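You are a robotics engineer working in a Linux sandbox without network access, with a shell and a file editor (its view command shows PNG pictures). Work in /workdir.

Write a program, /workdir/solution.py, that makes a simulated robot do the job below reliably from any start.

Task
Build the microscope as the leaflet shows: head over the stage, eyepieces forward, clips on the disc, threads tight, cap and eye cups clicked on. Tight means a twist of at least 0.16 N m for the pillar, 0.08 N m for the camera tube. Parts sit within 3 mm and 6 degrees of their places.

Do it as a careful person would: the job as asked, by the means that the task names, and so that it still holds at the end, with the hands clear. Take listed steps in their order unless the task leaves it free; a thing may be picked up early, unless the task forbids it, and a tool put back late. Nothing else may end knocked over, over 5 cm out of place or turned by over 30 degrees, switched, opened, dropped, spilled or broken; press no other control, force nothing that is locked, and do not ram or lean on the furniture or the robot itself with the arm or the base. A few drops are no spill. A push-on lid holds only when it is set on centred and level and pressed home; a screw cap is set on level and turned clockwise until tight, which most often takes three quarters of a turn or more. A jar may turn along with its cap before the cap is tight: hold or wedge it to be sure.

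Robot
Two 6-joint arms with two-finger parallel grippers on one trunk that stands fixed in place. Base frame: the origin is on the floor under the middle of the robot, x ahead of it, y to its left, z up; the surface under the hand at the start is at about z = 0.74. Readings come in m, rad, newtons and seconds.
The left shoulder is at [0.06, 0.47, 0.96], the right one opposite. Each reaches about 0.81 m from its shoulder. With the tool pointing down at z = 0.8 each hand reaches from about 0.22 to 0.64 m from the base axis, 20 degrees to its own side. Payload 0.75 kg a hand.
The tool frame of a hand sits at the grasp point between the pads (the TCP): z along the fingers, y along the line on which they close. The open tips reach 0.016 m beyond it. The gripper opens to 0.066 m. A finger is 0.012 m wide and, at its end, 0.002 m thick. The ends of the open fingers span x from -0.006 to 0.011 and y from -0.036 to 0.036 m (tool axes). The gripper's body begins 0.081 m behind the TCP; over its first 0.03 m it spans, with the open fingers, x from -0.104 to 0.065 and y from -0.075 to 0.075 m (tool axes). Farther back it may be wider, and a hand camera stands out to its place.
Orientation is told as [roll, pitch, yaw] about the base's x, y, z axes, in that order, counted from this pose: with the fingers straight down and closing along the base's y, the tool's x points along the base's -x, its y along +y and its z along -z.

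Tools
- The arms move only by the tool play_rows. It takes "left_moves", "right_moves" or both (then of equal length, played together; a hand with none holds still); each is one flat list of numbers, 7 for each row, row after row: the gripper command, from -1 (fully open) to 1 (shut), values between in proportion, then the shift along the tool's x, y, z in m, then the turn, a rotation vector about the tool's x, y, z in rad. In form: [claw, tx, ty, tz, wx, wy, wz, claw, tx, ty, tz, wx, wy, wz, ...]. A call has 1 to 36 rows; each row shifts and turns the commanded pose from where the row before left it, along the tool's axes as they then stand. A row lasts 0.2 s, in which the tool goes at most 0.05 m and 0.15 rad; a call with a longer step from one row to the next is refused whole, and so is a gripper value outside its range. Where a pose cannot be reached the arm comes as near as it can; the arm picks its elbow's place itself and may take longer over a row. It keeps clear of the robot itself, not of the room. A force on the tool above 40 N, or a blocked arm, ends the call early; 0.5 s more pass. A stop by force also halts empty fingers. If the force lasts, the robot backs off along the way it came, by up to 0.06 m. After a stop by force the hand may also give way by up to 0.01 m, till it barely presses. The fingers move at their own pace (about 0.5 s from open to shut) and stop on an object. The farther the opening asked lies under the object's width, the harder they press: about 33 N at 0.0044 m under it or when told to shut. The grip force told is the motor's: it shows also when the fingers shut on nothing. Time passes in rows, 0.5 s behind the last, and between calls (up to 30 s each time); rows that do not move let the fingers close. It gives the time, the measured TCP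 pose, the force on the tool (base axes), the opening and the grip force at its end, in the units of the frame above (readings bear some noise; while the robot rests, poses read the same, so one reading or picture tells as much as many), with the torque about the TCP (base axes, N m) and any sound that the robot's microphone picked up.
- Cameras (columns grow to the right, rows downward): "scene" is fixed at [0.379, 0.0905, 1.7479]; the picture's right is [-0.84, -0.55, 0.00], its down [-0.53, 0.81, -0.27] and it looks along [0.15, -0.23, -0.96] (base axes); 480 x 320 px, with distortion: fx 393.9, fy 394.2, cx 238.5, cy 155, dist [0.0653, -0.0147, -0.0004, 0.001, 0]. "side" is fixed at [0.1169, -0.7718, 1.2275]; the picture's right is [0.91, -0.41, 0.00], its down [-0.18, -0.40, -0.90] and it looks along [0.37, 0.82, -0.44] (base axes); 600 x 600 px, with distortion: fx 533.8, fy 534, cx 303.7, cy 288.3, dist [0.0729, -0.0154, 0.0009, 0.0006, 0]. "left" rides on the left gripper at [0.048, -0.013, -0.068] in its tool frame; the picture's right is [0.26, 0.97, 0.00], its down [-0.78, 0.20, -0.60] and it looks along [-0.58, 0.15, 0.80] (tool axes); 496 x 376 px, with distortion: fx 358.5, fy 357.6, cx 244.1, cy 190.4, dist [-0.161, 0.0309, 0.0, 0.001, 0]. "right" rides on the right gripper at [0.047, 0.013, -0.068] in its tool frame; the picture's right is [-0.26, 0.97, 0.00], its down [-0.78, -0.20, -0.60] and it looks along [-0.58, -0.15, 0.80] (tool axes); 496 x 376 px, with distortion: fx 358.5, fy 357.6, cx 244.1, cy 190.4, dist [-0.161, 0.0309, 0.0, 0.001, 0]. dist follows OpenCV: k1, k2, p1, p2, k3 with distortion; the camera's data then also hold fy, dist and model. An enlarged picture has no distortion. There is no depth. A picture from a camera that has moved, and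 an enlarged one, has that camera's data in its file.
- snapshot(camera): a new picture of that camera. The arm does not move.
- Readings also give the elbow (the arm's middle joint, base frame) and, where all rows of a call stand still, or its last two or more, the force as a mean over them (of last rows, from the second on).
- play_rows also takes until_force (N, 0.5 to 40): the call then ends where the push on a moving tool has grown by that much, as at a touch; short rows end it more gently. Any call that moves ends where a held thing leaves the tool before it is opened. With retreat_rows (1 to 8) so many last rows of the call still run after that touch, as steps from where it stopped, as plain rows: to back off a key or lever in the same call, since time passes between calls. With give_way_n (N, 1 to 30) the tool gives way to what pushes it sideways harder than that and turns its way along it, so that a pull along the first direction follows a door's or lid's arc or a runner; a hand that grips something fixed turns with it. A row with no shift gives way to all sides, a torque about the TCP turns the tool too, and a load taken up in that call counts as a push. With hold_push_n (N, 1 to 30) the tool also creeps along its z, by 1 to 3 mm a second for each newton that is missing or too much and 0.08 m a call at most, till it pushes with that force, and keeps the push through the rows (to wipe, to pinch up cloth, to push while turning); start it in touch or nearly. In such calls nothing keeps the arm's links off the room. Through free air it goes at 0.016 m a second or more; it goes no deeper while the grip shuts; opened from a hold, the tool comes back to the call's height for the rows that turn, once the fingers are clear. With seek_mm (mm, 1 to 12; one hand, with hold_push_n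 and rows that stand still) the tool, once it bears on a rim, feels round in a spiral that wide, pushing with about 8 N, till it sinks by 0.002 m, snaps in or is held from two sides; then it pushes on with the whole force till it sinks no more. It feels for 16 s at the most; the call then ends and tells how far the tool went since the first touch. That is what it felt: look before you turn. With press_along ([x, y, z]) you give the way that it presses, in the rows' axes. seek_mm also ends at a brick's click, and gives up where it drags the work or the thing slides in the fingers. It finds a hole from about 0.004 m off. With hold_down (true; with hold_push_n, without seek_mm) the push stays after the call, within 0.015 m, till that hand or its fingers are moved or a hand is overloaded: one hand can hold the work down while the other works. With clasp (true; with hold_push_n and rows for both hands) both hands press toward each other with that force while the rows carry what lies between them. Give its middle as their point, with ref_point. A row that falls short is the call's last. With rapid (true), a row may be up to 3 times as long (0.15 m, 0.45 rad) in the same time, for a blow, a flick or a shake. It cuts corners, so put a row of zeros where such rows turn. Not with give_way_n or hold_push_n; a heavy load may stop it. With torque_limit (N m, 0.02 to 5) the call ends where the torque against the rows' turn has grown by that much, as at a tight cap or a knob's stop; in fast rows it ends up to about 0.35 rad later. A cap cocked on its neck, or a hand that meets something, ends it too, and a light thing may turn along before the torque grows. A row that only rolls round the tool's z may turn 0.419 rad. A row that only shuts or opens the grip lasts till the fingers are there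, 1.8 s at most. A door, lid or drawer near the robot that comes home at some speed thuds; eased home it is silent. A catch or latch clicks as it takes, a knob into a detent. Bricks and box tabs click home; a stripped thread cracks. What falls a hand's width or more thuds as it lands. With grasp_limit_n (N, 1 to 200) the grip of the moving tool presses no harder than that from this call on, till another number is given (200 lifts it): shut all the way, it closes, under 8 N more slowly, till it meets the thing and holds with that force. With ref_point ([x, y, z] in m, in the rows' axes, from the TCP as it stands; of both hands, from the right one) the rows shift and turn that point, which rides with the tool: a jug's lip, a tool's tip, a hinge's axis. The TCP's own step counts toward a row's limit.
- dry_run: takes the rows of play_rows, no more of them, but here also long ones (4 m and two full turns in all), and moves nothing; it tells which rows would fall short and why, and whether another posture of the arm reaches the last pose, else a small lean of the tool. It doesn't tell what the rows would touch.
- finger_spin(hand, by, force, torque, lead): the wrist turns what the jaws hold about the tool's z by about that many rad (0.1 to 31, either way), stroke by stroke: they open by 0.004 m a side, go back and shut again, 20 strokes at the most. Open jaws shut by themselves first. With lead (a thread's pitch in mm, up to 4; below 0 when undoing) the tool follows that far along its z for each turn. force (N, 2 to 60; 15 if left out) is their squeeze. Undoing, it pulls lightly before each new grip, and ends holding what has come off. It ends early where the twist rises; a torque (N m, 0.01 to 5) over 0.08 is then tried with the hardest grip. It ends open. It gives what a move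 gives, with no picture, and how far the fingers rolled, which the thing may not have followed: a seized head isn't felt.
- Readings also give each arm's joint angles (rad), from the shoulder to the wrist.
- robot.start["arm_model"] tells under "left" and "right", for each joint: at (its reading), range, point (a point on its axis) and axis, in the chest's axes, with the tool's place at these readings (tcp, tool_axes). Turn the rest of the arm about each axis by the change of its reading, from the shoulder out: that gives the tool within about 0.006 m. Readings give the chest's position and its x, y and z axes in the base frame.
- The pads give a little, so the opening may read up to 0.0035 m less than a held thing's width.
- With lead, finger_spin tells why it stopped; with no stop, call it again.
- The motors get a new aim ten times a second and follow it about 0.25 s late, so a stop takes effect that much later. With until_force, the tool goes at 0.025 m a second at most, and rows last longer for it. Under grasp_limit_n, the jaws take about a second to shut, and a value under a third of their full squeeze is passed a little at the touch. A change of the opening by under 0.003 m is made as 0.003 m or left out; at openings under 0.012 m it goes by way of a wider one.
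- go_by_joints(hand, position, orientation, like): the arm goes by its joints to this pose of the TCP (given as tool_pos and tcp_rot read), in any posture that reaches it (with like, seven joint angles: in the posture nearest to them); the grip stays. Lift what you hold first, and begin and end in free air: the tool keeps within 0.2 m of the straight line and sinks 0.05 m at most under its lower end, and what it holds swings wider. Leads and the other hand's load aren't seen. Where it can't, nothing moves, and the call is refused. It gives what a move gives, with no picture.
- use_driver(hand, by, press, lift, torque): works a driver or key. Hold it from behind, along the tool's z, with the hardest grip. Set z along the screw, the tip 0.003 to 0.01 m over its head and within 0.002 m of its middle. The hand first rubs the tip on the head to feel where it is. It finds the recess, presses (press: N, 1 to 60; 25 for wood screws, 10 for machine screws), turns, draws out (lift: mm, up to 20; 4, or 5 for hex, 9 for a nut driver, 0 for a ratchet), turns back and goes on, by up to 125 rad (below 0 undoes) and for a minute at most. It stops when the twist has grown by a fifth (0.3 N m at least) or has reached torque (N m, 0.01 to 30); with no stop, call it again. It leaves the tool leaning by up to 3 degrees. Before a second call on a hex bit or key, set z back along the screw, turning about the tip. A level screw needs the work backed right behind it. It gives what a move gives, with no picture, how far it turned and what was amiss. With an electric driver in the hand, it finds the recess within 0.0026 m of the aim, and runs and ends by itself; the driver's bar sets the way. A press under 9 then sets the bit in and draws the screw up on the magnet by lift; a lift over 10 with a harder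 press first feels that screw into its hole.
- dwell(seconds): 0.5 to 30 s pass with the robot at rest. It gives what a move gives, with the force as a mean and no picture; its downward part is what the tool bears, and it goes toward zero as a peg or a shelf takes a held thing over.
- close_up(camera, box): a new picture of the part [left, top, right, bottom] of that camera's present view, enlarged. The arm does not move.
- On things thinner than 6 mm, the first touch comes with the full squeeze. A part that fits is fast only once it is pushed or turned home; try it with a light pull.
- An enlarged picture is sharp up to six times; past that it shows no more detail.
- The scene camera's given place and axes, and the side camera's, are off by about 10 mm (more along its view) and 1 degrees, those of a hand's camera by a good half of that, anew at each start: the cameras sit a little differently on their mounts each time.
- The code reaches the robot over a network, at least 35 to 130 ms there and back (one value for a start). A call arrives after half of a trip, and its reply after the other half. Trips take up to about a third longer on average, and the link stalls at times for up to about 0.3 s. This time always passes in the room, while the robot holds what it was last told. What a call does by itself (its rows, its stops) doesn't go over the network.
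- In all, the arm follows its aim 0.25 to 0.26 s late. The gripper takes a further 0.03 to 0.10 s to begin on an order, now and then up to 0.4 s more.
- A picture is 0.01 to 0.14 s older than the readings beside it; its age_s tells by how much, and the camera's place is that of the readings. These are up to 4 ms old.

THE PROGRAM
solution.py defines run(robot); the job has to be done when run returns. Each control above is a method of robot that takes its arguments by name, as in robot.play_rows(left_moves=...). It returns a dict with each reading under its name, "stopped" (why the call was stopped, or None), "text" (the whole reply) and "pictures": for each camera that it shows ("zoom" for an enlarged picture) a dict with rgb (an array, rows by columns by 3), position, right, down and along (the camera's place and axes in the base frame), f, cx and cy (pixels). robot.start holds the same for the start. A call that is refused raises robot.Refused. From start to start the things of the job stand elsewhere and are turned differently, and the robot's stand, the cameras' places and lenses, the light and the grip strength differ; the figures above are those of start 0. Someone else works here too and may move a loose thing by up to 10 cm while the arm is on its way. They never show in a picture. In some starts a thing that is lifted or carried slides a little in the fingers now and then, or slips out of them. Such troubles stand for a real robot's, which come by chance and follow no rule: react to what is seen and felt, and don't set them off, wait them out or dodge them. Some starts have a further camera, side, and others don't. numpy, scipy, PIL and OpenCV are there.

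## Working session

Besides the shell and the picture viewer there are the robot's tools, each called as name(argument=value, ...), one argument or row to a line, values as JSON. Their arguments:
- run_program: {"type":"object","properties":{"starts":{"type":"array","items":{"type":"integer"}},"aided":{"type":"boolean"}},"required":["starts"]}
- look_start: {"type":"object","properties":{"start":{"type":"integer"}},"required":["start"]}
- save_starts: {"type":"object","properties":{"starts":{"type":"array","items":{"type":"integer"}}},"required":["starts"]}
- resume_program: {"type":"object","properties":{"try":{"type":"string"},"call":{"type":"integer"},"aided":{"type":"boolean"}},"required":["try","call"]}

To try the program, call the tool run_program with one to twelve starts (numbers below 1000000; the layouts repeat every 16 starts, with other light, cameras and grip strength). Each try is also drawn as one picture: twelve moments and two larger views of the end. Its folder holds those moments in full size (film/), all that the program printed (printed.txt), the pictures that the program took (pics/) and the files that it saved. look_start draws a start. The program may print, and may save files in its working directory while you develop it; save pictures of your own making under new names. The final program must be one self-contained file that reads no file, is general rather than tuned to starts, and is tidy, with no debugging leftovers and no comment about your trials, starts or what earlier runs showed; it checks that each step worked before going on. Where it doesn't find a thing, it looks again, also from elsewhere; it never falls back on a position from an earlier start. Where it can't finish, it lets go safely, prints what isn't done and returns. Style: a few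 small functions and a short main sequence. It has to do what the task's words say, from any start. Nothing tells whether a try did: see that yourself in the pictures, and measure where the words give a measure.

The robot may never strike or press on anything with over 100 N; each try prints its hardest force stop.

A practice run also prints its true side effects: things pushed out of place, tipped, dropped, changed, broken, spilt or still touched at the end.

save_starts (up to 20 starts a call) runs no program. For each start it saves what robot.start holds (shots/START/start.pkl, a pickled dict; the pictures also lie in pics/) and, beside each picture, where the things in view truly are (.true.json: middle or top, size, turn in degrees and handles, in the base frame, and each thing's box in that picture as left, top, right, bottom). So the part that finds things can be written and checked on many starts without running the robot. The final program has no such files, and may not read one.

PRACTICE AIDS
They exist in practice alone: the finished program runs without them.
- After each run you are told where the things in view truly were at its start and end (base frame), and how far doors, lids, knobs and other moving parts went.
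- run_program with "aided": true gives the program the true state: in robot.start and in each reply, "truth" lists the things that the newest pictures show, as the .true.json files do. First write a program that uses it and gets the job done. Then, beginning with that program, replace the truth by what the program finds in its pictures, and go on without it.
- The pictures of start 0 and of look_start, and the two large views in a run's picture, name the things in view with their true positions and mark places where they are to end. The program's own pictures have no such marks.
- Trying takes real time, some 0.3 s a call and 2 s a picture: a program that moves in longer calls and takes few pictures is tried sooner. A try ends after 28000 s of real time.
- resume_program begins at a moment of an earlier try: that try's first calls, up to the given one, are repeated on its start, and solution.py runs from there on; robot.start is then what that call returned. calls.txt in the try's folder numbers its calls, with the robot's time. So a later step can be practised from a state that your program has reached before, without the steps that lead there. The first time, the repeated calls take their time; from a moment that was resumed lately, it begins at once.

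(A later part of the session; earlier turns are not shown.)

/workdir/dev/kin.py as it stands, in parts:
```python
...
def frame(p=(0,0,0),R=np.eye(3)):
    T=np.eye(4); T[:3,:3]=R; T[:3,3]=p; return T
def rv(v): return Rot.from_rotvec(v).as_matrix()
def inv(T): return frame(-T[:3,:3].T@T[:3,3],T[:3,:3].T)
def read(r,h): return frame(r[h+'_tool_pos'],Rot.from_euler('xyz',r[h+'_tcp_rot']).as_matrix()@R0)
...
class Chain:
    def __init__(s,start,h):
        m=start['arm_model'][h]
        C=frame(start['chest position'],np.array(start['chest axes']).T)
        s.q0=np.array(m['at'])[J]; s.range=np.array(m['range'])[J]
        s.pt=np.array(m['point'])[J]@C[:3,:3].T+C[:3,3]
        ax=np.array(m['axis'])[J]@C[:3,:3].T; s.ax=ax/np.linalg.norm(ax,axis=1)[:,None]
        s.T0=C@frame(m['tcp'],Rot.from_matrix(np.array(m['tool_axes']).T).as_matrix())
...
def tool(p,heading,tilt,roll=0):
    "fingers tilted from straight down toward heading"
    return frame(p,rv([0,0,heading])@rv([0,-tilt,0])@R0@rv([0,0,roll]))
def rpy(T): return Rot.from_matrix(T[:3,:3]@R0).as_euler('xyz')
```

View /workdir/pics/b.png

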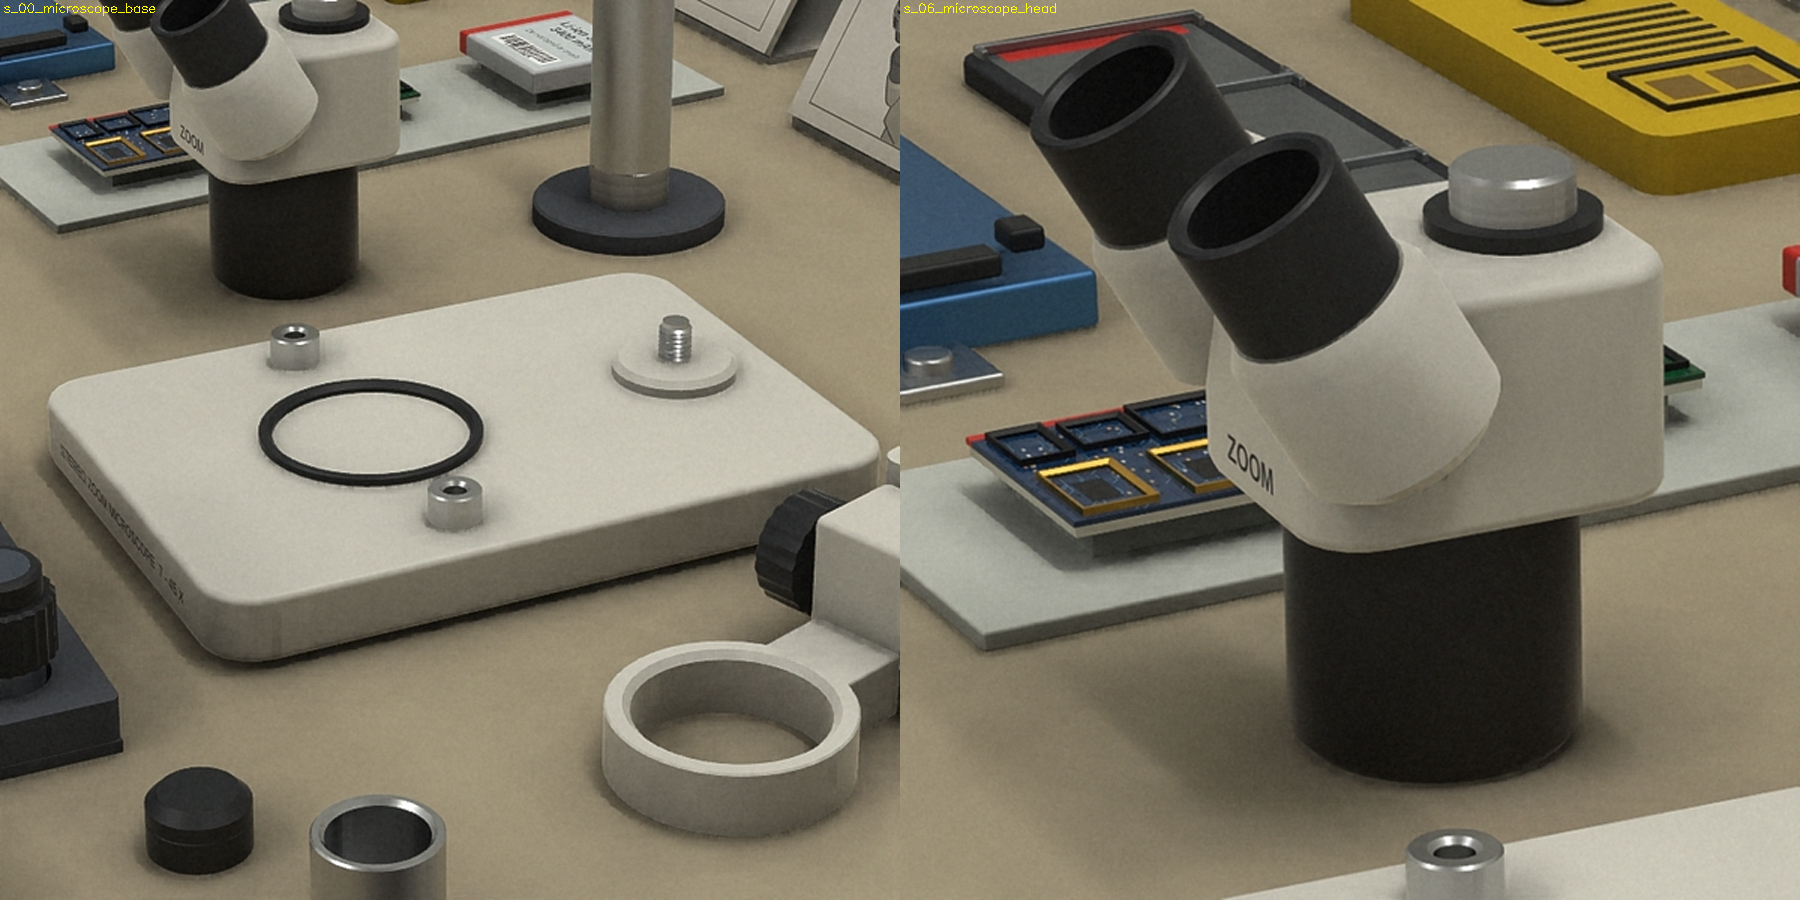

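```bash
cd /workdir; cat > dev/expC.py <<'E'
import pickle,cv2
def proj(p,X):
    d=np.array(X)-p['position']; z=d@p['along']
    x,y=d@p['right']/z,d@p['down']/z; r2=x*x+y*y; k=p.get('dist',np.zeros(5)); s=1+k[0]*r2+k[1]*r2*r2
    return np.array([p['cx']+p['f']*x*s,p['cy']+p['f']*y*s]),z
def run(robot):
    st=robot.start; log=[]
    park={'left':tool([0.22,0.25,1.2],0,0),'right':tool([0.22,-0.3,1.2],0,0)}
    for h in park: r=robot.go_by_joints(hand=h,position=list(park[h][:3,3]),orientation=list(rpy(park[h])))
    T=st['truth']
    c='side'; side=st['pictures'][c]
    for i,t in enumerate(T):
        uv,z=proj(side,t['centre']); h=max(40,0.6*max(t['size'])*side['f']/z)
        try: log.append(dict(cam=c,t=t,pic=robot.close_up(camera=c,box=[int(v) for v in (uv[0]-h,uv[1]-h,uv[0]+h,uv[1]+h)])['pictures']['zoom']))
        except robot.Refused as e: pass
    park={'left':tool([0.2,0.75,1.05],0.7,0),'right':tool([0.2,-0.75,1.05],-0.7,0)}
    for h in park: r=robot.go_by_joints(hand=h,position=list(park[h][:3,3]),orientation=list(rpy(park[h])))
    c='scene'; side=st['pictures'][c]
    log.append(dict(cam=c,t=None,pic=robot.snapshot(camera=c)['pictures'][c]))
    for i,t in enumerate(T):
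        uv,z=proj(side,t['centre']); h=max(24,0.65*max(t['size'])*side['f']/z)
        try: log.append(dict(cam=c,t=t,pic=robot.close_up(camera=c,box=[int(v) for v in (uv[0]-1.5*h,uv[1]-h,uv[0]+1.5*h,uv[1]+h)])['pictures']['zoom']))
        except robot.Refused as e: pass
    pickle.dump(dict(start=st,log=log),open('log.pkl','wb'))
E
cat dev/kin.py dev/expC.py > solution.py
cat > dev/vis.py <<'E'
import cv2
class Mesh:
    """Quads and their edges, joined from lofted solids (sizes in mm)."""
    def __init__(s,*solids):
        s.v,s.f,s.e,s.side,s.tone=[],[],[],[],[]
        nv=nf=0
        for rings,tone in solids:
            K,N,_=rings.shape
            k,n=np.meshgrid(np.arange(K),np.arange(N),indexing='ij')
            vid=lambda a,b:(a%K)*N+b%N
            s.v.append(rings.reshape(-1,3)/1000)
            s.f.append(nv+np.stack([vid(k,n),vid(k,n+1),vid(k+1,n+1),vid(k+1,n)],-1).reshape(-1,4))
            s.e.append(nv+np.r_[np.stack([vid(k,n),vid(k,n+1)],-1).reshape(-1,2),np.stack([vid(k,n),vid(k+1,n)],-1).reshape(-1,2)])
            s.side.append(nf+np.r_[np.stack([vid(k,n),vid(k-1,n)],-1).reshape(-1,2),np.stack([vid(k,n),vid(k,n-1)],-1).reshape(-1,2)])
            s.tone.append(np.repeat(np.broadcast_to(tone,K),N))
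            nv+=K*N; nf+=K*N
        s.v,s.f,s.e,s.side,s.tone=map(np.concatenate,(s.v,s.f,s.e,s.side,s.tone))
        q=s.v[s.f]; n=np.cross(q[:,2]-q[:,0],q[:,3]-q[:,1])
        s.n=n/(np.linalg.norm(n,axis=1,keepdims=True)+1e-18)
        keep=(np.linalg.norm(s.v[s.e[:,0]]-s.v[s.e[:,1]],axis=1)>1e-5)
        s.e,s.side=s.e[keep],s.side[keep]
        a,b=s.side.T
        s.crease=((s.n[a]*s.n[b]).sum(1)<0.85)|(s.tone[a]!=s.tone[b])
def put(rings,at): return rings@at[:3,:3].T+at[:3,3]
def lathe(profile,tone,at=np.eye(4),n=40):
    r,z=np.array(profile,float).T; a=np.arange(n)*2*np.pi/n
    return put(np.stack([np.outer(r,np.cos(a)),np.outer(r,np.sin(a)),np.outer(z,np.ones(n))],-1),at),tone
def slab(x0,x1,y,z0,z1,corner,bevel,tone,at=np.eye(4)):
    a=(np.arange(4)[:,None]*90+np.linspace(0,90,6)).ravel()*np.pi/180
    mid=np.repeat([[x1-corner,y-corner],[x0+corner,y-corner],[x0+corner,corner-y],[x1-corner,corner-y]],6,0)
    arc=np.c_[np.cos(a),np.sin(a)]
    ring=lambda r,z:np.c_[mid+r*arc,np.full(24,z)]
    hub=lambda z:np.tile([(x0+x1)/2,0,z],(24,1))
    rings=[hub(z0),ring(corner-bevel,z0),ring(corner,z0+bevel),ring(corner,z1-bevel),ring(corner-bevel,z1),hub(z1)]
    return put(np.array(rings),at),tone
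class View:
    def __init__(s,p):
        s.T=frame(p['position'],Rot.from_matrix(np.array([p['right'],p['down'],p['along']]).T).as_matrix())
        s.f=p['f']; s.c=np.array([p['cx'],p['cy']]); s.rgb=p['rgb']; s.h,s.w=s.rgb.shape[:2]
        s.im=cv2.GaussianBlur(np.sqrt(s.rgb.astype(np.float32)+6)*16,(0,0),0.7)
    def px(s,X): return s.c+s.f*X[...,:2]/np.maximum(X[...,2:],1e-4)
def hidden(X,scene):
    """Depth and tone of the nearest face on the rays through the camera-frame points X."""
    u=X[:,:2]/X[:,2:]; depth=np.full(len(X),9.); tone=np.full(len(X),-1.)
    for m,T in scene:
        V=put(m.v,T); n=m.n@T[:3,:3].T; d=(n*V[m.f[:,0]]).sum(1)
        ok=(d<0)&(V[m.f,2].min(1)>0.004)
        q=(V[:,:2]/np.maximum(V[:,2:],1e-4))[m.f[ok]]; n,d,t=n[ok],d[ok],m.tone[ok]
        if not len(q): continue
        lo,hi=q.min(1),q.max(1)
        near=np.flatnonzero(((u>=lo.min(0))&(u<=hi.max(0))).all(1)); w=u[near]
        i,j=np.nonzero((w[:,:1]>=lo[:,0])&(w[:,:1]<=hi[:,0])&(w[:,1:]>=lo[:,1])&(w[:,1:]<=hi[:,1])); i=near[i]
        a=q[j]-u[i,None]; b=np.roll(a,-1,1)
        ins=(a[...,0]*b[...,1]-a[...,1]*b[...,0]<=1e-14).all(1); i,j=i[ins],j[ins]
        z=d[j]/(n[j,0]*u[i,0]+n[j,1]*u[i,1]+n[j,2])
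        np.minimum.at(depth,i,z); first=z<=depth[i]; tone[i[first]]=t[j[first]]
    return depth,tone
def outline(view,m,T,scene,count=400):
    """Visible edge points of a mesh: place in the mesh, direction, and the tones on both sides."""
    V=put(m.v,T); front=((m.n@T[:3,:3].T)*V[m.f[:,0]]).sum(1)<0
    a,b=front[m.side].T
    k=np.flatnonzero(((a!=b)|(a&b&m.crease))&(V[m.e,2].min(1)>0.01))
    uv=view.px(V[m.e[k]])
    k=k[((uv.max(1)>0)&(uv.min(1)<[view.w,view.h])).all(1)]
    if not len(k): return None
    uv=view.px(V[m.e[k]]); L=np.cumsum(np.linalg.norm(uv[:,1]-uv[:,0],axis=1))
    s=np.arange(0.5,L[-1],max(2.5,L[-1]/count/2)); i=np.searchsorted(L,s)
    t=((L[i]-s)/np.diff(np.r_[0,L])[i])[:,None]; k=k[i]
    P=m.v[m.e[k,0]]*t+m.v[m.e[k,1]]*(1-t); D=m.v[m.e[k,1]]-m.v[m.e[k,0]]
    D/=np.linalg.norm(D,axis=1,keepdims=True)
    X=put(P,T); uv,n=normals(view,P,D,T)
    ok=((uv>3)&(uv<[view.w-4,view.h-4])).all(1)
    P,D,X,n,k,t=P[ok],D[ok],X[ok],n[ok],k[ok],t[ok]
    step=np.c_[n,np.zeros(len(n))]*X[:,2:]/view.f
    z,tone=hidden(np.r_[X-0.6*step,X+0.6*step],scene); z=z.reshape(2,-1); tone=tone.reshape(2,-1)
    ok=(z.max(0)>X[:,2]-0.0006)&(z.min(0)>X[:,2]-0.004)&((tone[0]!=tone[1])|(abs(z[0]-z[1])>0.002)|m.crease[k]&(abs(z-X[:,2]).max(0)<0.002))
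    return dict(P=P[ok],D=D[ok],tone=tone[:,ok],k=k[ok],t=t[ok])
def normals(view,P,D,T):
    uv=view.px(put(P,T)); d=view.px(put(P+1e-4*D,T))-uv
    return uv,d[:,::-1]*[-1,1]/(np.linalg.norm(d,axis=1,keepdims=True)+1e-12)
def profiles(view,uv,n,reach):
    s=np.arange(-reach-1,reach+1.01,0.5); t=n[:,::-1]*[-1,1]; g=0
    for o in(-1.5,0,1.5):
        m=(uv[:,None]+s[:,None]*n[:,None]+o*t[:,None]).astype(np.float32)
        g=g+cv2.remap(view.im,m,None,cv2.INTER_LINEAR,borderMode=cv2.BORDER_REPLICATE)/3
    return s[1:-1],g[:,2:]-g[:,:-2]
def match(view,uv,n,tone,reach):
    """Offset along n to the best nearby picture edge, and that edge's weight."""
    s,g=profiles(view,uv,n,int(np.ceil(reach)))
    e=np.linalg.norm(g,axis=2)/1.73
    t=np.where(tone<0,0.5,tone); sure=(abs(t[1]-t[0])>0.3)&(t.min(0)<0.2)
    e[sure]*=g[sure].sum(2)*(t[1]-t[0])[sure,None]>0
    mid=e[:,1:-1]; peak=(mid>=e[:,:-2])&(mid>e[:,2:])
    sc=peak*np.sqrt(mid)*np.exp(-0.5*(s[1:-1]/(0.6*reach))**2)
    j=sc.argmax(1)+1; i=np.arange(len(j))
    a,b,c=e[i,j-1],e[i,j],e[i,j+1]
    off=s[j]+0.25*(a-c)/np.minimum(a-2*b+c,-1e-6)
    return np.clip(off,-reach-1,reach+1),(sc.max(1)>0)*b*b/(b*b+16)
def move(T,d): return T@frame(d[:3],rv(d[3:]))
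def rows_of(view,P,n,T):
    X=put(P,T)
    g=(np.c_[n,-(n*X[:,:2]).sum(1)/X[:,2]]*view.f/X[:,2:])@T[:3,:3]
    return np.c_[g,np.cross(P,g)]
def fit(view,m,T,sig,others=(),reaches=(8,6,4,3,2,2,1.5,1.5)):
    T0=T; W=1/np.array(sig)**2
    for it,reach in enumerate(reaches):
        if it%2==0: o=outline(view,m,T,[(m,T),*others])
        if o is None or len(o['P'])<10: return T,0,None
        uv,n=normals(view,o['P'],o['D'],T); off,w0=match(view,uv,n,o['tone'],reach)
        A=rows_of(view,o['P'],n,T); D=inv(T0)@T; x0=np.r_[D[:3,3],Rot.from_matrix(D[:3,:3]).as_rotvec()]; d=np.zeros(6)
        for _ in range(5):
            w=w0/(1+((off-A@d)/(0.3*reach))**2)**2*0.3
            H=A.T@(A*w[:,None])+np.diag(W); d=np.linalg.solve(H,A.T@(w*off)-W*x0)
        T=move(T,d)
    return T,np.mean(w0*np.exp(-(off-A@d)**2/2)),H
def shift(view,m,T,span,others=()):
    """Slides the outline over the picture and returns the pose of the best overlay."""
    o=outline(view,m,T,[(m,T),*others],200)
    uv,n=normals(view,o['P'],o['D'],T)
    im=cv2.GaussianBlur(view.im,(0,0),1.0).mean(2)
    G=np.stack([cv2.Sobel(im,-1,1,0),cv2.Sobel(im,-1,0,1)],-1)/8
    mag=np.linalg.norm(G,axis=2,keepdims=True); G=np.pad(G/(mag+2.0),((span,span),(span,span),(0,0)))
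    t=np.where(o['tone']<0,0.5,o['tone']); dt=t[1]-t[0]; sure=(abs(dt)>0.3)&(t.min(0)<0.2)
    S=0
    for (u,v),nn,d,su in zip(np.rint(uv).astype(int),n.astype(np.float32),dt,sure):
        c=G[v:v+2*span+1,u:u+2*span+1]@nn
        S=S+(np.maximum(c*np.sign(d),0)**3*2 if su else abs(c)**3)
    v,u=np.unravel_index(S.argmax(),S.shape)
    c=uv.mean(0); a=np.r_[(c-view.c)/view.f,1]; b=np.r_[(c+[u-span,v-span]-view.c)/view.f,1]
    return frame(R=rv(np.cross(a,b)/np.linalg.norm(a)/np.linalg.norm(b)))@T,S.max()/len(uv)
E
cat > dev/draw.py <<'E'
def draw(view,scene,k=2,gam=0.6,bare=False):
    im=cv2.resize((255*(view.rgb[:,:,::-1]/255.)**gam).astype(np.uint8),None,fx=k,fy=k,interpolation=cv2.INTER_CUBIC)
    for i,(m,T) in enumerate(scene):
        o=outline(view,m,T,scene,700)
        if o is None or bare: continue
        for u,v in (view.px(put(o['P'],T))+0.5)*k-0.5:
            im[int(round(v)),int(round(u))]=[(0,0,255),(0,255,0),(255,0,255),(255,255,0)][i%4]
            if k>=2: im[int(round(v)),int(round(u))+1]=im[int(round(v))+1,int(round(u))]=im[int(round(v)),int(round(u))]
    return im
def sheet(ims,cols,name='a'):
    h=max(i.shape[0] for i in ims); w=max(i.shape[1] for i in ims)
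    ims=[np.pad(i,((0,h-i.shape[0]),(0,w-i.shape[1]),(0,0))) for i in ims]
    while len(ims)%cols: ims.append(np.zeros_like(ims[0]))
    cv2.imwrite('/workdir/pics/'+name+'.png',np.vstack([np.hstack(ims[i:i+cols]) for i in range(0,len(ims),cols)]))
E
```

```text
(no output)
```

run_program(
  starts=[13,10,4],
  aided=true,
)

```text
start 13: the program ran to its end; ended at 12 s after 37 calls; force stops 0; side effects: none; picture: runs/007_start13/film.png
truly, at the start (base frame, m): microscope base middle [0.514, -0.059, 0.759], turned -91.0 degrees; stage disc middle [0.239, 0.054, 0.744], turned -94.0 degrees; stage clip middle [0.333, 0.083, 0.759], turned 175.0 degrees; stage clip middle [0.329, 0.037, 0.759], turned 175.0 degrees; stop collar middle [0.261, -0.069, 0.747], turned -98.0 degrees; focus arm middle [0.522, -0.216, 0.766], turned -75.0 degrees; microscope head middle [0.501, 0.11, 0.8], turned -92.0 degrees; eyepiece middle [0.339, -0.022, 0.765], turned -95.0 degrees; eyepiece middle [0.334, -0.082, 0.765], turned -95.0 degrees; microscope camera middle [0.664, -0.142, 0.767], turned -91.0 degrees; pillar middle [0.631, 0.097, 0.837], turned -104.0 degrees; pillar cap middle [0.248, -0.126, 0.748], turned -68.0 degrees; eye cup middle [0.255, -0.213, 0.748], turned -103.0 degrees; eye cup middle [0.378, -0.261, 0.748], turned -85.0 degrees; camera tube middle [0.351, -0.167, 0.762], turned -75.0 degrees; eyepiece rest middle [0.341, -0.002, 0.748], turned -95.0 degrees
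truly, at the end (base frame, m): microscope base middle [0.514, -0.059, 0.759], turned -91.0 degrees; stage disc middle [0.239, 0.054, 0.744], turned -94.0 degrees; stage clip middle [0.333, 0.083, 0.759], turned 175.0 degrees; stage clip middle [0.329, 0.037, 0.759], turned 175.0 degrees; stop collar middle [0.261, -0.069, 0.747], turned -98.0 degrees; focus arm middle [0.522, -0.216, 0.766], turned -75.0 degrees; microscope head middle [0.501, 0.11, 0.8], turned -92.0 degrees; eyepiece middle [0.339, -0.022, 0.765], turned -95.0 degrees; eyepiece middle [0.334, -0.082, 0.765], turned -95.0 degrees; microscope camera middle [0.664, -0.142, 0.767], turned -91.0 degrees; pillar middle [0.631, 0.097, 0.837], turned -104.0 degrees; pillar cap middle [0.248, -0.126, 0.748], turned -68.0 degrees; eye cup middle [0.255, -0.213, 0.748], turned -103.0 degrees; eye cup middle [0.378, -0.261, 0.748], turned -85.0 degrees; camera tube middle [0.351, -0.167, 0.762], turned -75.0 degrees; pot lid middle [0.475, 0.75, 0.744], turned -90.0 degrees

start 10: the program ran to its end; ended at 11 s after 37 calls; force stops 0; side effects: none; picture: runs/007_start10/film.png
truly, at the start (base frame, m): microscope base middle [0.557, -0.052, 0.759], turned -76.0 degrees; stage disc middle [0.266, 0.133, 0.744], turned -76.0 degrees; stage clip middle [0.349, 0.074, 0.759], turned -171.0 degrees; stage clip middle [0.356, 0.028, 0.759], turned -171.0 degrees; stop collar middle [0.376, -0.157, 0.747], turned -92.0 degrees; focus arm middle [0.542, -0.221, 0.766], turned -98.0 degrees; microscope head middle [0.574, 0.113, 0.8], turned -90.0 degrees; eyepiece middle [0.381, -0.026, 0.765], turned -81.0 degrees; eyepiece middle [0.39, -0.086, 0.765], turned -81.0 degrees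; microscope camera middle [0.684, -0.228, 0.767], turned -108.0 degrees; pillar middle [0.705, 0.119, 0.837], turned -91.0 degrees; pillar cap middle [0.225, -0.096, 0.748], turned -93.0 degrees; eye cup middle [0.245, -0.182, 0.748], turned -76.0 degrees; eye cup middle [0.308, -0.16, 0.748], turned -77.0 degrees; camera tube middle [0.399, -0.219, 0.762], turned -91.0 degrees; eyepiece rest middle [0.378, -0.007, 0.748], turned -81.0 degrees
truly, at the end (base frame, m): microscope base middle [0.557, -0.052, 0.759], turned -76.0 degrees; stage disc middle [0.266, 0.133, 0.744], turned -76.0 degrees; stage clip middle [0.349, 0.074, 0.759], turned -171.0 degrees; stage clip middle [0.356, 0.028, 0.759], turned -171.0 degrees; stop collar middle [0.376, -0.157, 0.747], turned -92.0 degrees; focus arm middle [0.542, -0.221, 0.766], turned -98.0 degrees; microscope head middle [0.574, 0.113, 0.8], turned -90.0 degrees; eyepiece middle [0.381, -0.026, 0.765], turned -81.0 degrees; eyepiece middle [0.39, -0.086, 0.765], turned -81.0 degrees; microscope camera middle [0.684, -0.228, 0.767], turned -108.0 degrees; pillar middle [0.705, 0.119, 0.837], turned -91.0 degrees; pillar cap middle [0.225, -0.096, 0.748], turned -93.0 degrees; eye cup middle [0.245, -0.182, 0.748], turned -76.0 degrees; eye cup middle [0.308, -0.16, 0.748], turned -77.0 degrees; camera tube middle [0.399, -0.219, 0.762], turned -91.0 degrees; pot lid middle [0.475, 0.75, 0.744], turned -90.0 degrees

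start 4: the program ran to its end; ended at 12 s after 37 calls; force stops 0; side effects: none; picture: runs/007_start4/film.png
truly, at the start (base frame, m): microscope base middle [0.507, -0.052, 0.759], turned -94.0 degrees; stage disc middle [0.266, 0.066, 0.744], turned -88.0 degrees; stage clip middle [0.339, 0.054, 0.759], turned 174.0 degrees; stage clip middle [0.335, 0.008, 0.759], turned 174.0 degrees; stop collar middle [0.266, -0.06, 0.747], turned -91.0 degrees; focus arm middle [0.532, -0.208, 0.766], turned -76.0 degrees; microscope head middle [0.523, 0.112, 0.8], turned -93.0 degrees; eyepiece middle [0.345, -0.051, 0.765], turned -96.0 degrees; eyepiece middle [0.339, -0.111, 0.765], turned -96.0 degrees; microscope camera middle [0.656, -0.223, 0.767], turned -93.0 degrees; pillar middle [0.661, 0.095, 0.837], turned -53.0 degrees; pillar cap middle [0.359, -0.184, 0.748], turned -83.0 degrees; eye cup middle [0.239, -0.165, 0.748], turned -67.0 degrees; eye cup middle [0.253, -0.246, 0.748], turned -98.0 degrees; camera tube middle [0.367, -0.259, 0.762], turned -97.0 degrees; eyepiece rest middle [0.347, -0.031, 0.748], turned -96.0 degrees
truly, at the end (base frame, m): microscope base middle [0.507, -0.052, 0.759], turned -94.0 degrees; stage disc middle [0.266, 0.066, 0.744], turned -88.0 degrees; stage clip middle [0.339, 0.054, 0.759], turned 174.0 degrees; stage clip middle [0.335, 0.008, 0.759], turned 174.0 degrees; stop collar middle [0.266, -0.06, 0.747], turned -91.0 degrees; focus arm middle [0.532, -0.208, 0.766], turned -76.0 degrees; microscope head middle [0.523, 0.112, 0.8], turned -93.0 degrees; eyepiece middle [0.345, -0.051, 0.765], turned -96.0 degrees; eyepiece middle [0.339, -0.111, 0.765], turned -96.0 degrees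; microscope camera middle [0.656, -0.223, 0.767], turned -93.0 degrees; pillar middle [0.661, 0.095, 0.837], turned -53.0 degrees; pillar cap middle [0.359, -0.184, 0.748], turned -83.0 degrees; eye cup middle [0.239, -0.165, 0.748], turned -67.0 degrees; eye cup middle [0.253, -0.246, 0.748], turned -98.0 degrees; camera tube middle [0.367, -0.259, 0.762], turned -97.0 degrees; pot lid middle [0.475, 0.75, 0.744], turned -90.0 degrees
```

```bash
cd /workdir; cat > dev/geo.py <<'E'
# parametrised shapes: name -> (function, start values)
BLACK,GREY,RED,STEEL,WHITE=0.05,0.15,0.35,0.6,0.9
def at(x=0,y=0,z=0,turn=(0,0,0)): return frame((x,y,z),rv(np.radians(turn)))
def rod(r,z0,z1,b=0.3): return [(0,z0),(r-b,z0),(r,z0+b),(r,z1-b),(r-b,z1),(0,z1)]
G={}
def reg(**kw):
    def d(f): G[f.__name__]=(f,kw); return f
    return d
@reg(h=20,z0=0,c=16,b=1.5,rx=-25,r0=29,r1=33,rh=23,by=52,br=8,bh=30,hole=3,hc=1.5,sx=75,pr=20,ph=24,sr=5,L=105,W=75,sh=39)
def base(p): return Mesh(slab(-p.L,p.L,p.W,p.z0,p.h,p.c,p.b,WHITE),
    lathe([(p.r0,p.h),(p.r1,p.h),(p.r1,p.rh),(p.r0+1,p.rh),(p.r0,p.rh-1)],BLACK,at(p.rx),64),
    *[lathe([(p.hole,p.h),(p.br,p.h),(p.br,p.bh),(p.hole+p.hc,p.bh),(p.hole,p.bh-p.hc)],STEEL,at(p.rx,y),24) for y in(p.by,-p.by)],
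    lathe([(0,p.h),(p.pr,p.h),(p.pr,p.ph),(0,p.ph)],WHITE,at(p.sx)),lathe([(0,p.ph),(p.sr,p.ph),(p.sr,p.sh-1),(p.sr-1,p.sh),(0,p.sh)],STEEL,at(p.sx),24))
@reg(r=28,h=8.5,b=0.6)
def disc(p): return Mesh(lathe(rod(p.r,0,p.h,p.b),WHITE,n=64))
@reg(r=19,h=14,ri=12,c=2)
def collar(p): return Mesh(lathe([(p.ri+p.c,0),(p.r,0),(p.r,p.h),(p.ri+p.c,p.h),(p.ri,p.h-p.c),(p.ri,p.c)],BLACK))
@reg(r=13,h=16,h1=13,r1=10)
def cap(p): return Mesh(lathe([(0,0),(p.r,0),(p.r,p.h1),(p.r1,p.h),(0,p.h)],BLACK))
@reg(r0=16,r=18,h0=8,h=17,ri=13,rc=15,hc=14)
def cup(p): return Mesh(lathe([(p.ri,0),(p.r0,0),(p.r0,p.h0),(p.r,p.h0+1),(p.r,p.h),(p.rc,p.h),(p.ri,p.hc)],BLACK))
@reg(r=15,h=44,ri=12,c=1.5)
def tube(p): return Mesh(lathe([(p.ri,0),(p.r,0),(p.r,p.h),(p.ri+p.c,p.h),(p.ri,p.h-p.c)],STEEL))
@reg(rn=11,hn=18,r=20,h=50,c=2,rd=9)
def camera(p): return Mesh(lathe([(0,0),(p.rn,0),(p.rn,p.hn),(p.r,p.hn),(p.r,p.h-p.c),(p.r-p.c,p.h),(p.rd,p.h),(0,p.h)],[BLACK,BLACK,RED,RED,RED,RED,BLACK,BLACK]))
@reg(r=23,h=17)
def cradle(p): return Mesh(lathe([(12,0),(p.r,0),(p.r,p.h),(12,p.h)],GREY))
@reg(r=34,h=8)
def foot(p): return Mesh(lathe([(0,0),(p.r,0),(p.r,p.h),(0,p.h)],GREY,n=64))
@reg(r0=14,h0=82,r1=11,h1=167,r2=8,h2=170,r3=6,h=178)
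def pillar(p): return Mesh(lathe([(0,0),(p.r0,0),(p.r0,p.h0),(p.r1,p.h0),(p.r1,p.h1),(p.r2,p.h2),(p.r3,p.h2),(p.r3,p.h-1),(p.r3-1,p.h),(0,p.h)],STEEL))
@reg(rb=11,hb=18,r=14.6,h1=35,rt=12,h=43,rl=9)
def eyepiece(p): return Mesh(lathe([(0,0),(p.rb,0),(p.rb,p.hb),(p.r,p.hb),(p.r,p.h1),(p.rt,p.h1),(p.rt,p.h-1),(p.rt-1,p.h),(p.rl,p.h),(0,p.h)],[STEEL,STEEL,BLACK,BLACK,BLACK,BLACK,BLACK,BLACK,GREY,GREY]))
@reg(L=104,W=24,h=16,c=3)
def rest(p): return Mesh(slab(-p.W,p.W,p.L,0,p.h,p.c,0.5,GREY))
@reg(rp=2.5,hp=9,r=6.5,h=22,L=37.5,w=4,t=1)
def clip(p): return Mesh(lathe(rod(p.rp,0,p.hp),STEEL,n=16),lathe(rod(p.r,p.hp+p.t,p.h,1),STEEL,n=24),slab(-6,p.L,p.w,p.hp,p.hp+p.t,0.2,0.05,STEEL))
@reg(bx=18,by=18,bh=52,bz=0,bc=5,ri=12,x0=-55,x1=-20,my=17,mz0=0,mz1=46,rx=-101,R=33,Ri=25.5,rh=18,c=2,ny=12,nh=16,kx=-37,kz=26,kr=15,k0=20,k1=36)
def arm(p): return Mesh(
    slab(-p.bx,p.bx,p.by,p.bz,p.bh,p.bc,1,WHITE),lathe([(p.ri,p.bh),(p.ri,p.bh+.1),(0,p.bh+.1),(0,p.bh)],GREY),
    slab(p.x0,p.x1,p.my,p.mz0,p.mz1,2,1,WHITE),slab(p.rx+p.R-3,p.x0,p.ny,0,p.nh,1,0.5,WHITE),
    lathe([(p.Ri,0),(p.R,0),(p.R,p.rh),(p.Ri+p.c,p.rh),(p.Ri,p.rh-p.c)],WHITE,at(p.rx),64),
    *[lathe(rod(p.kr,p.k0,p.k1,1),BLACK,at(p.kx,0,p.kz,(s*90,0,0))) for s in(1,-1)])
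@reg(r=24,h0=42,x0=-32,x1=30,y=29,h1=84,c=8,b=2,px=5,pr=15,ph=87,sr=10,sh=96,ex=-45,ey=30,ez=111,a=30,er=15,ei=12,el=24,wr=18,wl=55)
def head(p):
    s=[lathe(rod(p.r,0,p.h0+1,1),BLACK),slab(p.x0,p.x1,p.y,p.h0,p.h1,p.c,p.b,WHITE),
       lathe([(0,p.h1),(p.pr,p.h1),(p.pr,p.ph),(0,p.ph)],BLACK,at(p.px)),lathe([(0,p.ph),(p.sr,p.ph),(p.sr,p.sh-1),(p.sr-1,p.sh),(0,p.sh)],STEEL,at(p.px))]
    for y in(p.ey,-p.ey):
        E=at(p.ex,y,p.ez,(0,-p.a,0))
        s+=[lathe([(p.ei,-p.el),(p.er,-p.el),(p.er,0),(p.ei+1,0),(p.ei,-1)],BLACK,E),lathe([(0,-p.wl),(p.wr,-p.wl),(p.wr,-p.el-6),(p.er+.3,-p.el),(0,-p.el)],[WHITE,WHITE,WHITE,BLACK,BLACK],E)]
    return Mesh(*s)
E
cat > dev/ba.py <<'E'
import pickle,glob,json,types,sys,os
for f in('kin','vis','draw','geo'): exec(open(f'/workdir/dev/{f}.py').read())
np.set_printoptions(precision=2,suppress=True,linewidth=200)
PF='/workdir/dev/params.json'
PAR={k:dict(v[1]) for k,v in G.items()}
if os.path.exists(PF):
    for k,v in json.load(open(PF)).items(): PAR[k].update({a:b for a,b in v.items() if a in PAR[k]})
def build(k,**ch): return G[k][0](types.SimpleNamespace(**{**PAR[k],**ch}))
NAME={'microscope base':'base','stage disc':'disc','stage clip':'clip','stop collar':'collar','focus arm':'arm','microscope head':'head','eyepiece':'eyepiece','microscope camera':'camera','pillar':'pillar','pillar cap':'cap','eye cup':'cup','camera tube':'tube','eyepiece rest':'rest'}
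def true_pose(t):
    k=NAME[t['name']]; yaw=np.radians(t['yaw']+(0 if k=='clip' else 90)); R=rv([0,0,yaw])
    off={'clip':-0.0155,'arm':0.058,'head':0.015}.get(k,0)
    p=np.array(t['centre'])+R@[off,0,0]; p[2]=t['foot_top_z'][0]
    return k,frame(p,R)
def bodies(truth):
    B=[true_pose(t) for t in truth if t['name'] in NAME]
    for k,T in list(B):
        if k in('camera','pillar'): U=T.copy(); U[2,3]=0.74; B.append(({'camera':'cradle','pillar':'foot'}[k],U))
    return B
E
cat > dev/ba1.py <<'E'
exec(open('/workdir/dev/ba.py').read())
M={k:build(k) for k in G}
sets=[]
for run in sorted(glob.glob('/workdir/runs/007*')):
    d=pickle.load(open(run+'/log.pkl','rb')); B=bodies(d['start']['truth'])
    for cam in('side','scene'):
        L=[e for e in d['log'] if e['cam']==cam and e['t']]
        V=[View(e['pic']) for e in L]; C=V[0].T
        # camera by PnP on shifted simple parts
        P3=[];P2=[]
        for i,(e,v) in enumerate(zip(L,V)):
            k,T=true_pose(e['t'])
            if k not in('disc','collar','cap','cup','camera','rest','base','arm'): continue
            U,s=shift(v,M[k],inv(C)@T,160 if cam=='side' else 120)
            c=np.array(e['t']['centre']); x=put(put(c,inv(T)),U); P3.append(c);P2.append(x[:2]/x[2])
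        from scipy.optimize import least_squares
        def res(x):
            X=put(np.array(P3),inv(move(C,x))); return np.r_[(X[:,:2]/X[:,2:]-P2).ravel()/0.0005,x[:3]/0.015,x[3:]/0.02]
        r=least_squares(res,np.zeros(6),loss='cauchy'); print(run,cam,r.x*1000,r.fun[:-6].round(1))
        sets.append(dict(run=run,cam=cam,C=move(C,r.x),pics=[e['pic'] for e in L],B=B,kinds=[true_pose(e['t'])[0] for e in L]))
pickle.dump(sets,open('/workdir/dev/sets.pkl','wb'))
s=sets[4]
sheet([draw(View(p),[(M[k],inv(s['C'])@T) for k,T in s['B']],1) for p,k in zip(s['pics'],s['kinds']) if k in('base','arm','head','pillar','camera')]+[draw(View(s['pics'][7]),[(M[k],inv(s['C'])@T) for k,T in s['B']],1)],3)
E
time python3 dev/ba1.py
```

```text
/workdir/runs/007_start10 side [  4.92  -1.55 -24.49   7.74   6.4   -0.82] [-0.4  3.1  0.3 -0.5 -0.2 -0.4  0.1 -0.5  4.9  0.1 -1.9  0.8  0.2  0.1  0.5 -0.4 -0.3  1. ]
/workdir/runs/007_start10 scene [ 1.24  1.26 -0.39 -7.81  0.91  3.51] [ 2.4 -1.6 -0.3  0.3  0.   0.7 -0.3 -0.6  0.1  0.4 -0.4 -1.2  0.4  0.1 -0.2 -0.2  1.6  1.2]
/workdir/runs/007_start13 side [ 1.93 -5.72 -0.72 -5.86  5.35 10.34] [ 6.2  2.6  0.3  0.4 -0.2 -0.9  2.4 -1.1 -0.1  0.3  0.1  0.3  0.2  0.2 -0.4  0.1 -0.6 -1.3]
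/workdir/runs/007_start13 scene [-11.93   5.21 -15.55  -2.59  -6.86  13.51] [-0.7 -4.2  0.  -0.2 -1.3  1.7 -0.1 -6.2  2.1  0.1  0.2 -0.3  0.1 -0.2 -0.   0.3  2.   0.3]
/workdir/runs/007_start4 side [  1.59  -1.87  -9.61 -10.26  -3.67  -8.37] [ 5.4  2.2 -0.3 -0.1  0.  -0.7  2.1 -2.6 -0.3 -0.2 -0.9  0.4  0.   0.   0.1  0.1  2.2  0.2]
/workdir/runs/007_start4 scene [ 5.84  5.98 14.46 -0.12  6.47 -1.93] [ 0.8 -3.6  0.3  0.8  0.5  1.4 -0.2 -1.8  0.4  0.3 -0.7  0.   0.1  0.4 -0.7 -0.5 -2.  -1. ]
real	0m8.473s
user	0m8.370s
sys	0m0.264s
```

View /workdir/pics/a.png

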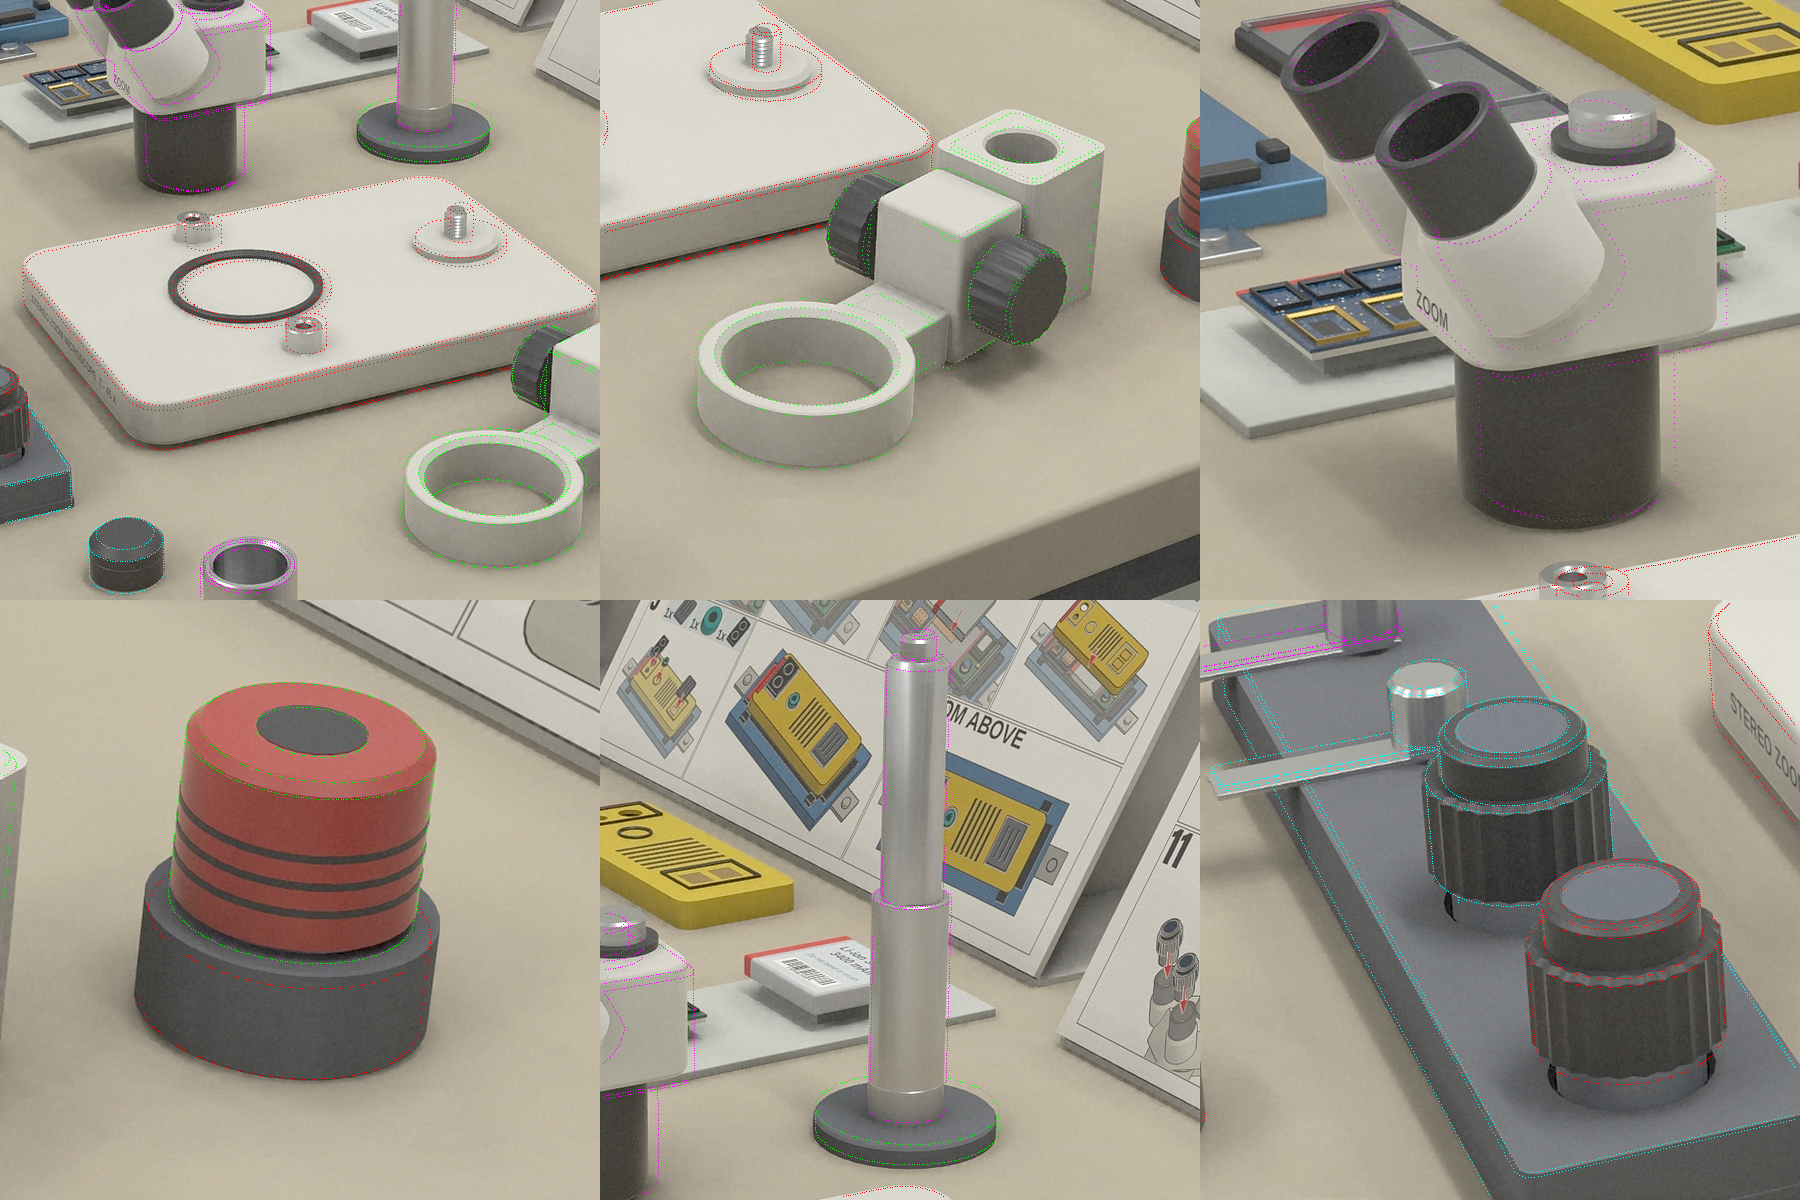

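```bash
cd /workdir; cat > dev/ba2.py <<'E'
exec(open('/workdir/dev/ba.py').read())
sets=pickle.load(open('/workdir/dev/sets.pkl','rb'))
PAR['base'].update(rx=-28,sx=72); PAR['head'].update(px=0,ph=90,sh=99,ex=-40,x0=-28,x1=31,h1=87); PAR['foot'].update(h=7); PAR['cradle'].update(r=23.5,h=19);PAR['clip'].update(w=5)
FIX={'base':['L','W','sh'],'disc':[],'arm':['bz','mz0'],'pillar':['h'],'rest':[],'clip':['rp','t'],'camera':['rn'],'eyepiece':[],'head':[]}
runs=sorted({s['run'] for s in sets}); BB={}
for s in sets:
    BB.setdefault(s['run'],[[k,T.copy(),T.copy()] for k,T in s['B']]); s['V']=[View(p) for p in s['pics']]
for B in BB.values():
    for b in B:
        if b[0]=='head': b[1]=move(b[1],np.r_[-0.004,0,0,0,0,0]); b[2]=b[1].copy()
idx={};n=0
for k in G:
    for a in PAR[k]:
        if a not in FIX.get(k,[]): idx[k,a]=n;n+=1
for i,s in enumerate(sets): idx['cam',i]=n;n+=6
for r,B in BB.items():
    for j in range(len(B)): idx[r,j]=n;n+=6
P0={k:dict(v) for k,v in PAR.items()}
for it,mm in enumerate([3,3,2.5,2,2,1.5,1.2,1,.8,.6,.5,.5]):
    M={k:build(k) for k in G}
    dV={(k,a):(build(k,**{a:PAR[k][a]+.01}).v-M[k].v)/.01 for k in G for a in PAR[k] if (k,a) in idx}
    H=np.zeros((n,n)); g=np.zeros(n); tot=[]
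    for i,s in enumerate(sets):
        B=BB[s['run']]; Ci=inv(s['C']); sc=[(M[k],Ci@T) for k,T,_ in B]
        for v,kind in zip(s['V'],s['kinds']):
            vis=[j for j,(m,T) in enumerate(sc) if (lambda u:((u.max(0)>0)&(u.min(0)<[v.w,v.h])).all())(v.px(put(m.v[::7],T)))]
            for j in vis:
                k=B[j][0]
                if k!=kind and (k,kind) not in(('foot','pillar'),('cradle','camera')): continue
                m,T=sc[j]; o=outline(v,m,T,[sc[a] for a in vis],500)
                if o is None or len(o['P'])<10: continue
                reach=max(1.5,mm/1000*v.f/T[2,3])
                uv,nn=normals(v,o['P'],o['D'],T); off,w=match(v,uv,nn,o['tone'],reach)
                A=rows_of(v,o['P'],nn,T); w=w/(1+(off/(0.4*reach))**2)**2*0.1; tot.append(np.mean(abs(off)<1))
                X=put(o['P'],T); gc=A[:,:3]@T[:3,:3].T
                cols=list(range(idx[s['run'],j],idx[s['run'],j]+6))+list(range(idx['cam',i],idx['cam',i]+6)); Jm=[A,-gc,-np.cross(X,gc)]
                for a in PAR[k]:
                    if (k,a) in idx:
                        d=dV[k,a]; dp=d[m.e[o['k'],0]]*o['t']+d[m.e[o['k'],1]]*(1-o['t'])
                        Jm.append((A[:,:3]*dp).sum(1)[:,None]); cols.append(idx[k,a])
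                Jm=np.hstack(Jm); H[np.ix_(cols,cols)]+=Jm.T@(Jm*w[:,None]); g[cols]+=Jm.T@(w*off)
    for k in G:
        for a in PAR[k]:
            if (k,a) in idx: c=idx[k,a]; H[c,c]+=1; g[c]+=(P0[k][a]-PAR[k][a])*0.3
    for i in range(len(sets)): c=idx['cam',i]; H[range(c,c+6),range(c,c+6)]+=1e4
    for r,B in BB.items():
        for j,(k,T,T0) in enumerate(B):
            sx=0.004 if k in('head','arm','clip') else 0.0003
            W=1/np.array([sx,0.0003,1e-6,1e-5,1e-5,0.005 if k in('base','arm','head','clip','rest') else 1e-5])**2; c=idx[r,j]; D=inv(T0)@T
            H[range(c,c+6),range(c,c+6)]+=W; g[c:c+6]-=W*np.r_[D[:3,3],Rot.from_matrix(D[:3,:3]).as_rotvec()]
    x=np.linalg.solve(H,g)
    for k in G:
        for a in PAR[k]:
            if (k,a) in idx: PAR[k][a]+=x[idx[k,a]]*1.3
    for i,s in enumerate(sets): s['C']=move(s['C'],x[idx['cam',i]:][:6])
    for r,B in BB.items():
        for j,b in enumerate(B): b[1]=move(b[1],x[idx[r,j]:][:6])
    print(it,np.mean(tot))
for k in G: print(k,' '.join('%s=%.1f'%kv for kv in PAR[k].items()))
for r,B in BB.items(): print([(k,((inv(T0)@T)[:2,3]*1000).round(1)) for k,T,T0 in B if k in('head','arm','clip')])
json.dump(PAR,open(PF,'w'))
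for s in sets: s['B']=[(k,T) for k,T,_ in BB[s['run']]]; del s['V']
pickle.dump(sets,open('/workdir/dev/sets2.pkl','wb'))
M={k:build(k) for k in G}
ims=[]
for s,ks in((sets[0],('head','clip','cup')),(sets[2],('head','base','arm'))):
    for k in ks:
        p=s['pics'][s['kinds'].index(k)]; ims.append(draw(View(p),[(M[k],inv(s['C'])@T) for k,T in s['B']],1))
sheet(ims,3)
E
time python3 dev/ba2.py
```

```text
0 0.3792373517658631
1 0.5868011195668962
2 0.6445844533778882
3 0.6949321769341261
4 0.7265731109014918
5 0.7566374471608371
6 0.7870486473423033
7 0.8119620556105619
8 0.8245479841509399
9 0.8334700147248296
10 0.8338548695605306
11 0.8312401451321344
base h=20.0 z0=-0.3 c=16.8 b=0.1 rx=-27.8 r0=28.1 r1=32.5 rh=22.8 by=53.5 br=7.9 bh=30.2 hole=3.3 hc=1.5 sx=71.7 pr=18.5 ph=24.3 sr=4.8 L=105.0 W=75.0 sh=39.0
disc r=28.0 h=7.5 b=0.0
collar r=19.0 h=13.1 ri=11.1 c=0.6
cap r=13.0 h=15.6 h1=12.5 r1=10.0
cup r0=16.0 r=18.0 h0=8.0 h=16.3 ri=13.4 rc=15.4 hc=14.3
tube r=15.0 h=42.6 ri=11.7 c=0.0
camera rn=11.0 hn=17.9 r=20.0 h=49.8 c=2.0 rd=9.0
cradle r=24.0 h=19.2
foot r=34.0 h=6.3
pillar r0=14.0 h0=83.2 r1=11.0 h1=167.4 r2=8.8 h2=170.3 r3=5.9 h=178.0
eyepiece rb=11.6 hb=18.6 r=14.9 h1=34.6 rt=12.0 h=42.5 rl=9.0
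rest L=105.1 W=24.2 h=15.7 c=3.8
clip rp=2.5 hp=7.3 r=6.4 h=21.3 L=38.0 w=4.6 t=1.0
arm bx=20.8 by=20.7 bh=51.6 bz=0.0 bc=7.3 ri=12.0 x0=-52.9 x1=-20.4 my=17.1 mz0=0.0 mz1=45.5 rx=-100.3 R=31.9 Ri=25.4 rh=17.8 c=2.0 ny=14.3 nh=17.3 kx=-36.4 kz=25.7 kr=15.3 k0=20.9 k1=35.9
head r=25.0 h0=46.0 x0=-30.8 x1=33.6 y=28.3 h1=84.9 c=9.5 b=0.1 px=-1.2 pr=14.4 ph=90.4 sr=9.2 sh=99.5 ex=-42.6 ey=30.0 ez=111.0 a=29.5 er=14.9 ei=11.9 el=22.1 wr=17.6 wl=54.7
[('clip', array([-0.3,  0.1])), ('clip', array([-0.6, -0.2])), ('arm', array([-1.8, -0.1])), ('head', array([ 0.1, -0.1]))]
[('clip', array([-0.2,  0.2])), ('clip', array([-0.3, -0. ])), ('arm', array([-2.1, -0.2])), ('head', array([-0.3, -0.3]))]
[('clip', array([-0.2,  0.1])), ('clip', array([ 0.1, -0.2])), ('arm', array([-1.7,  0. ])), ('head', array([-0.3,  0.2]))]
real	0m14.067s
user	0m13.898s
sys	0m0.344s
```

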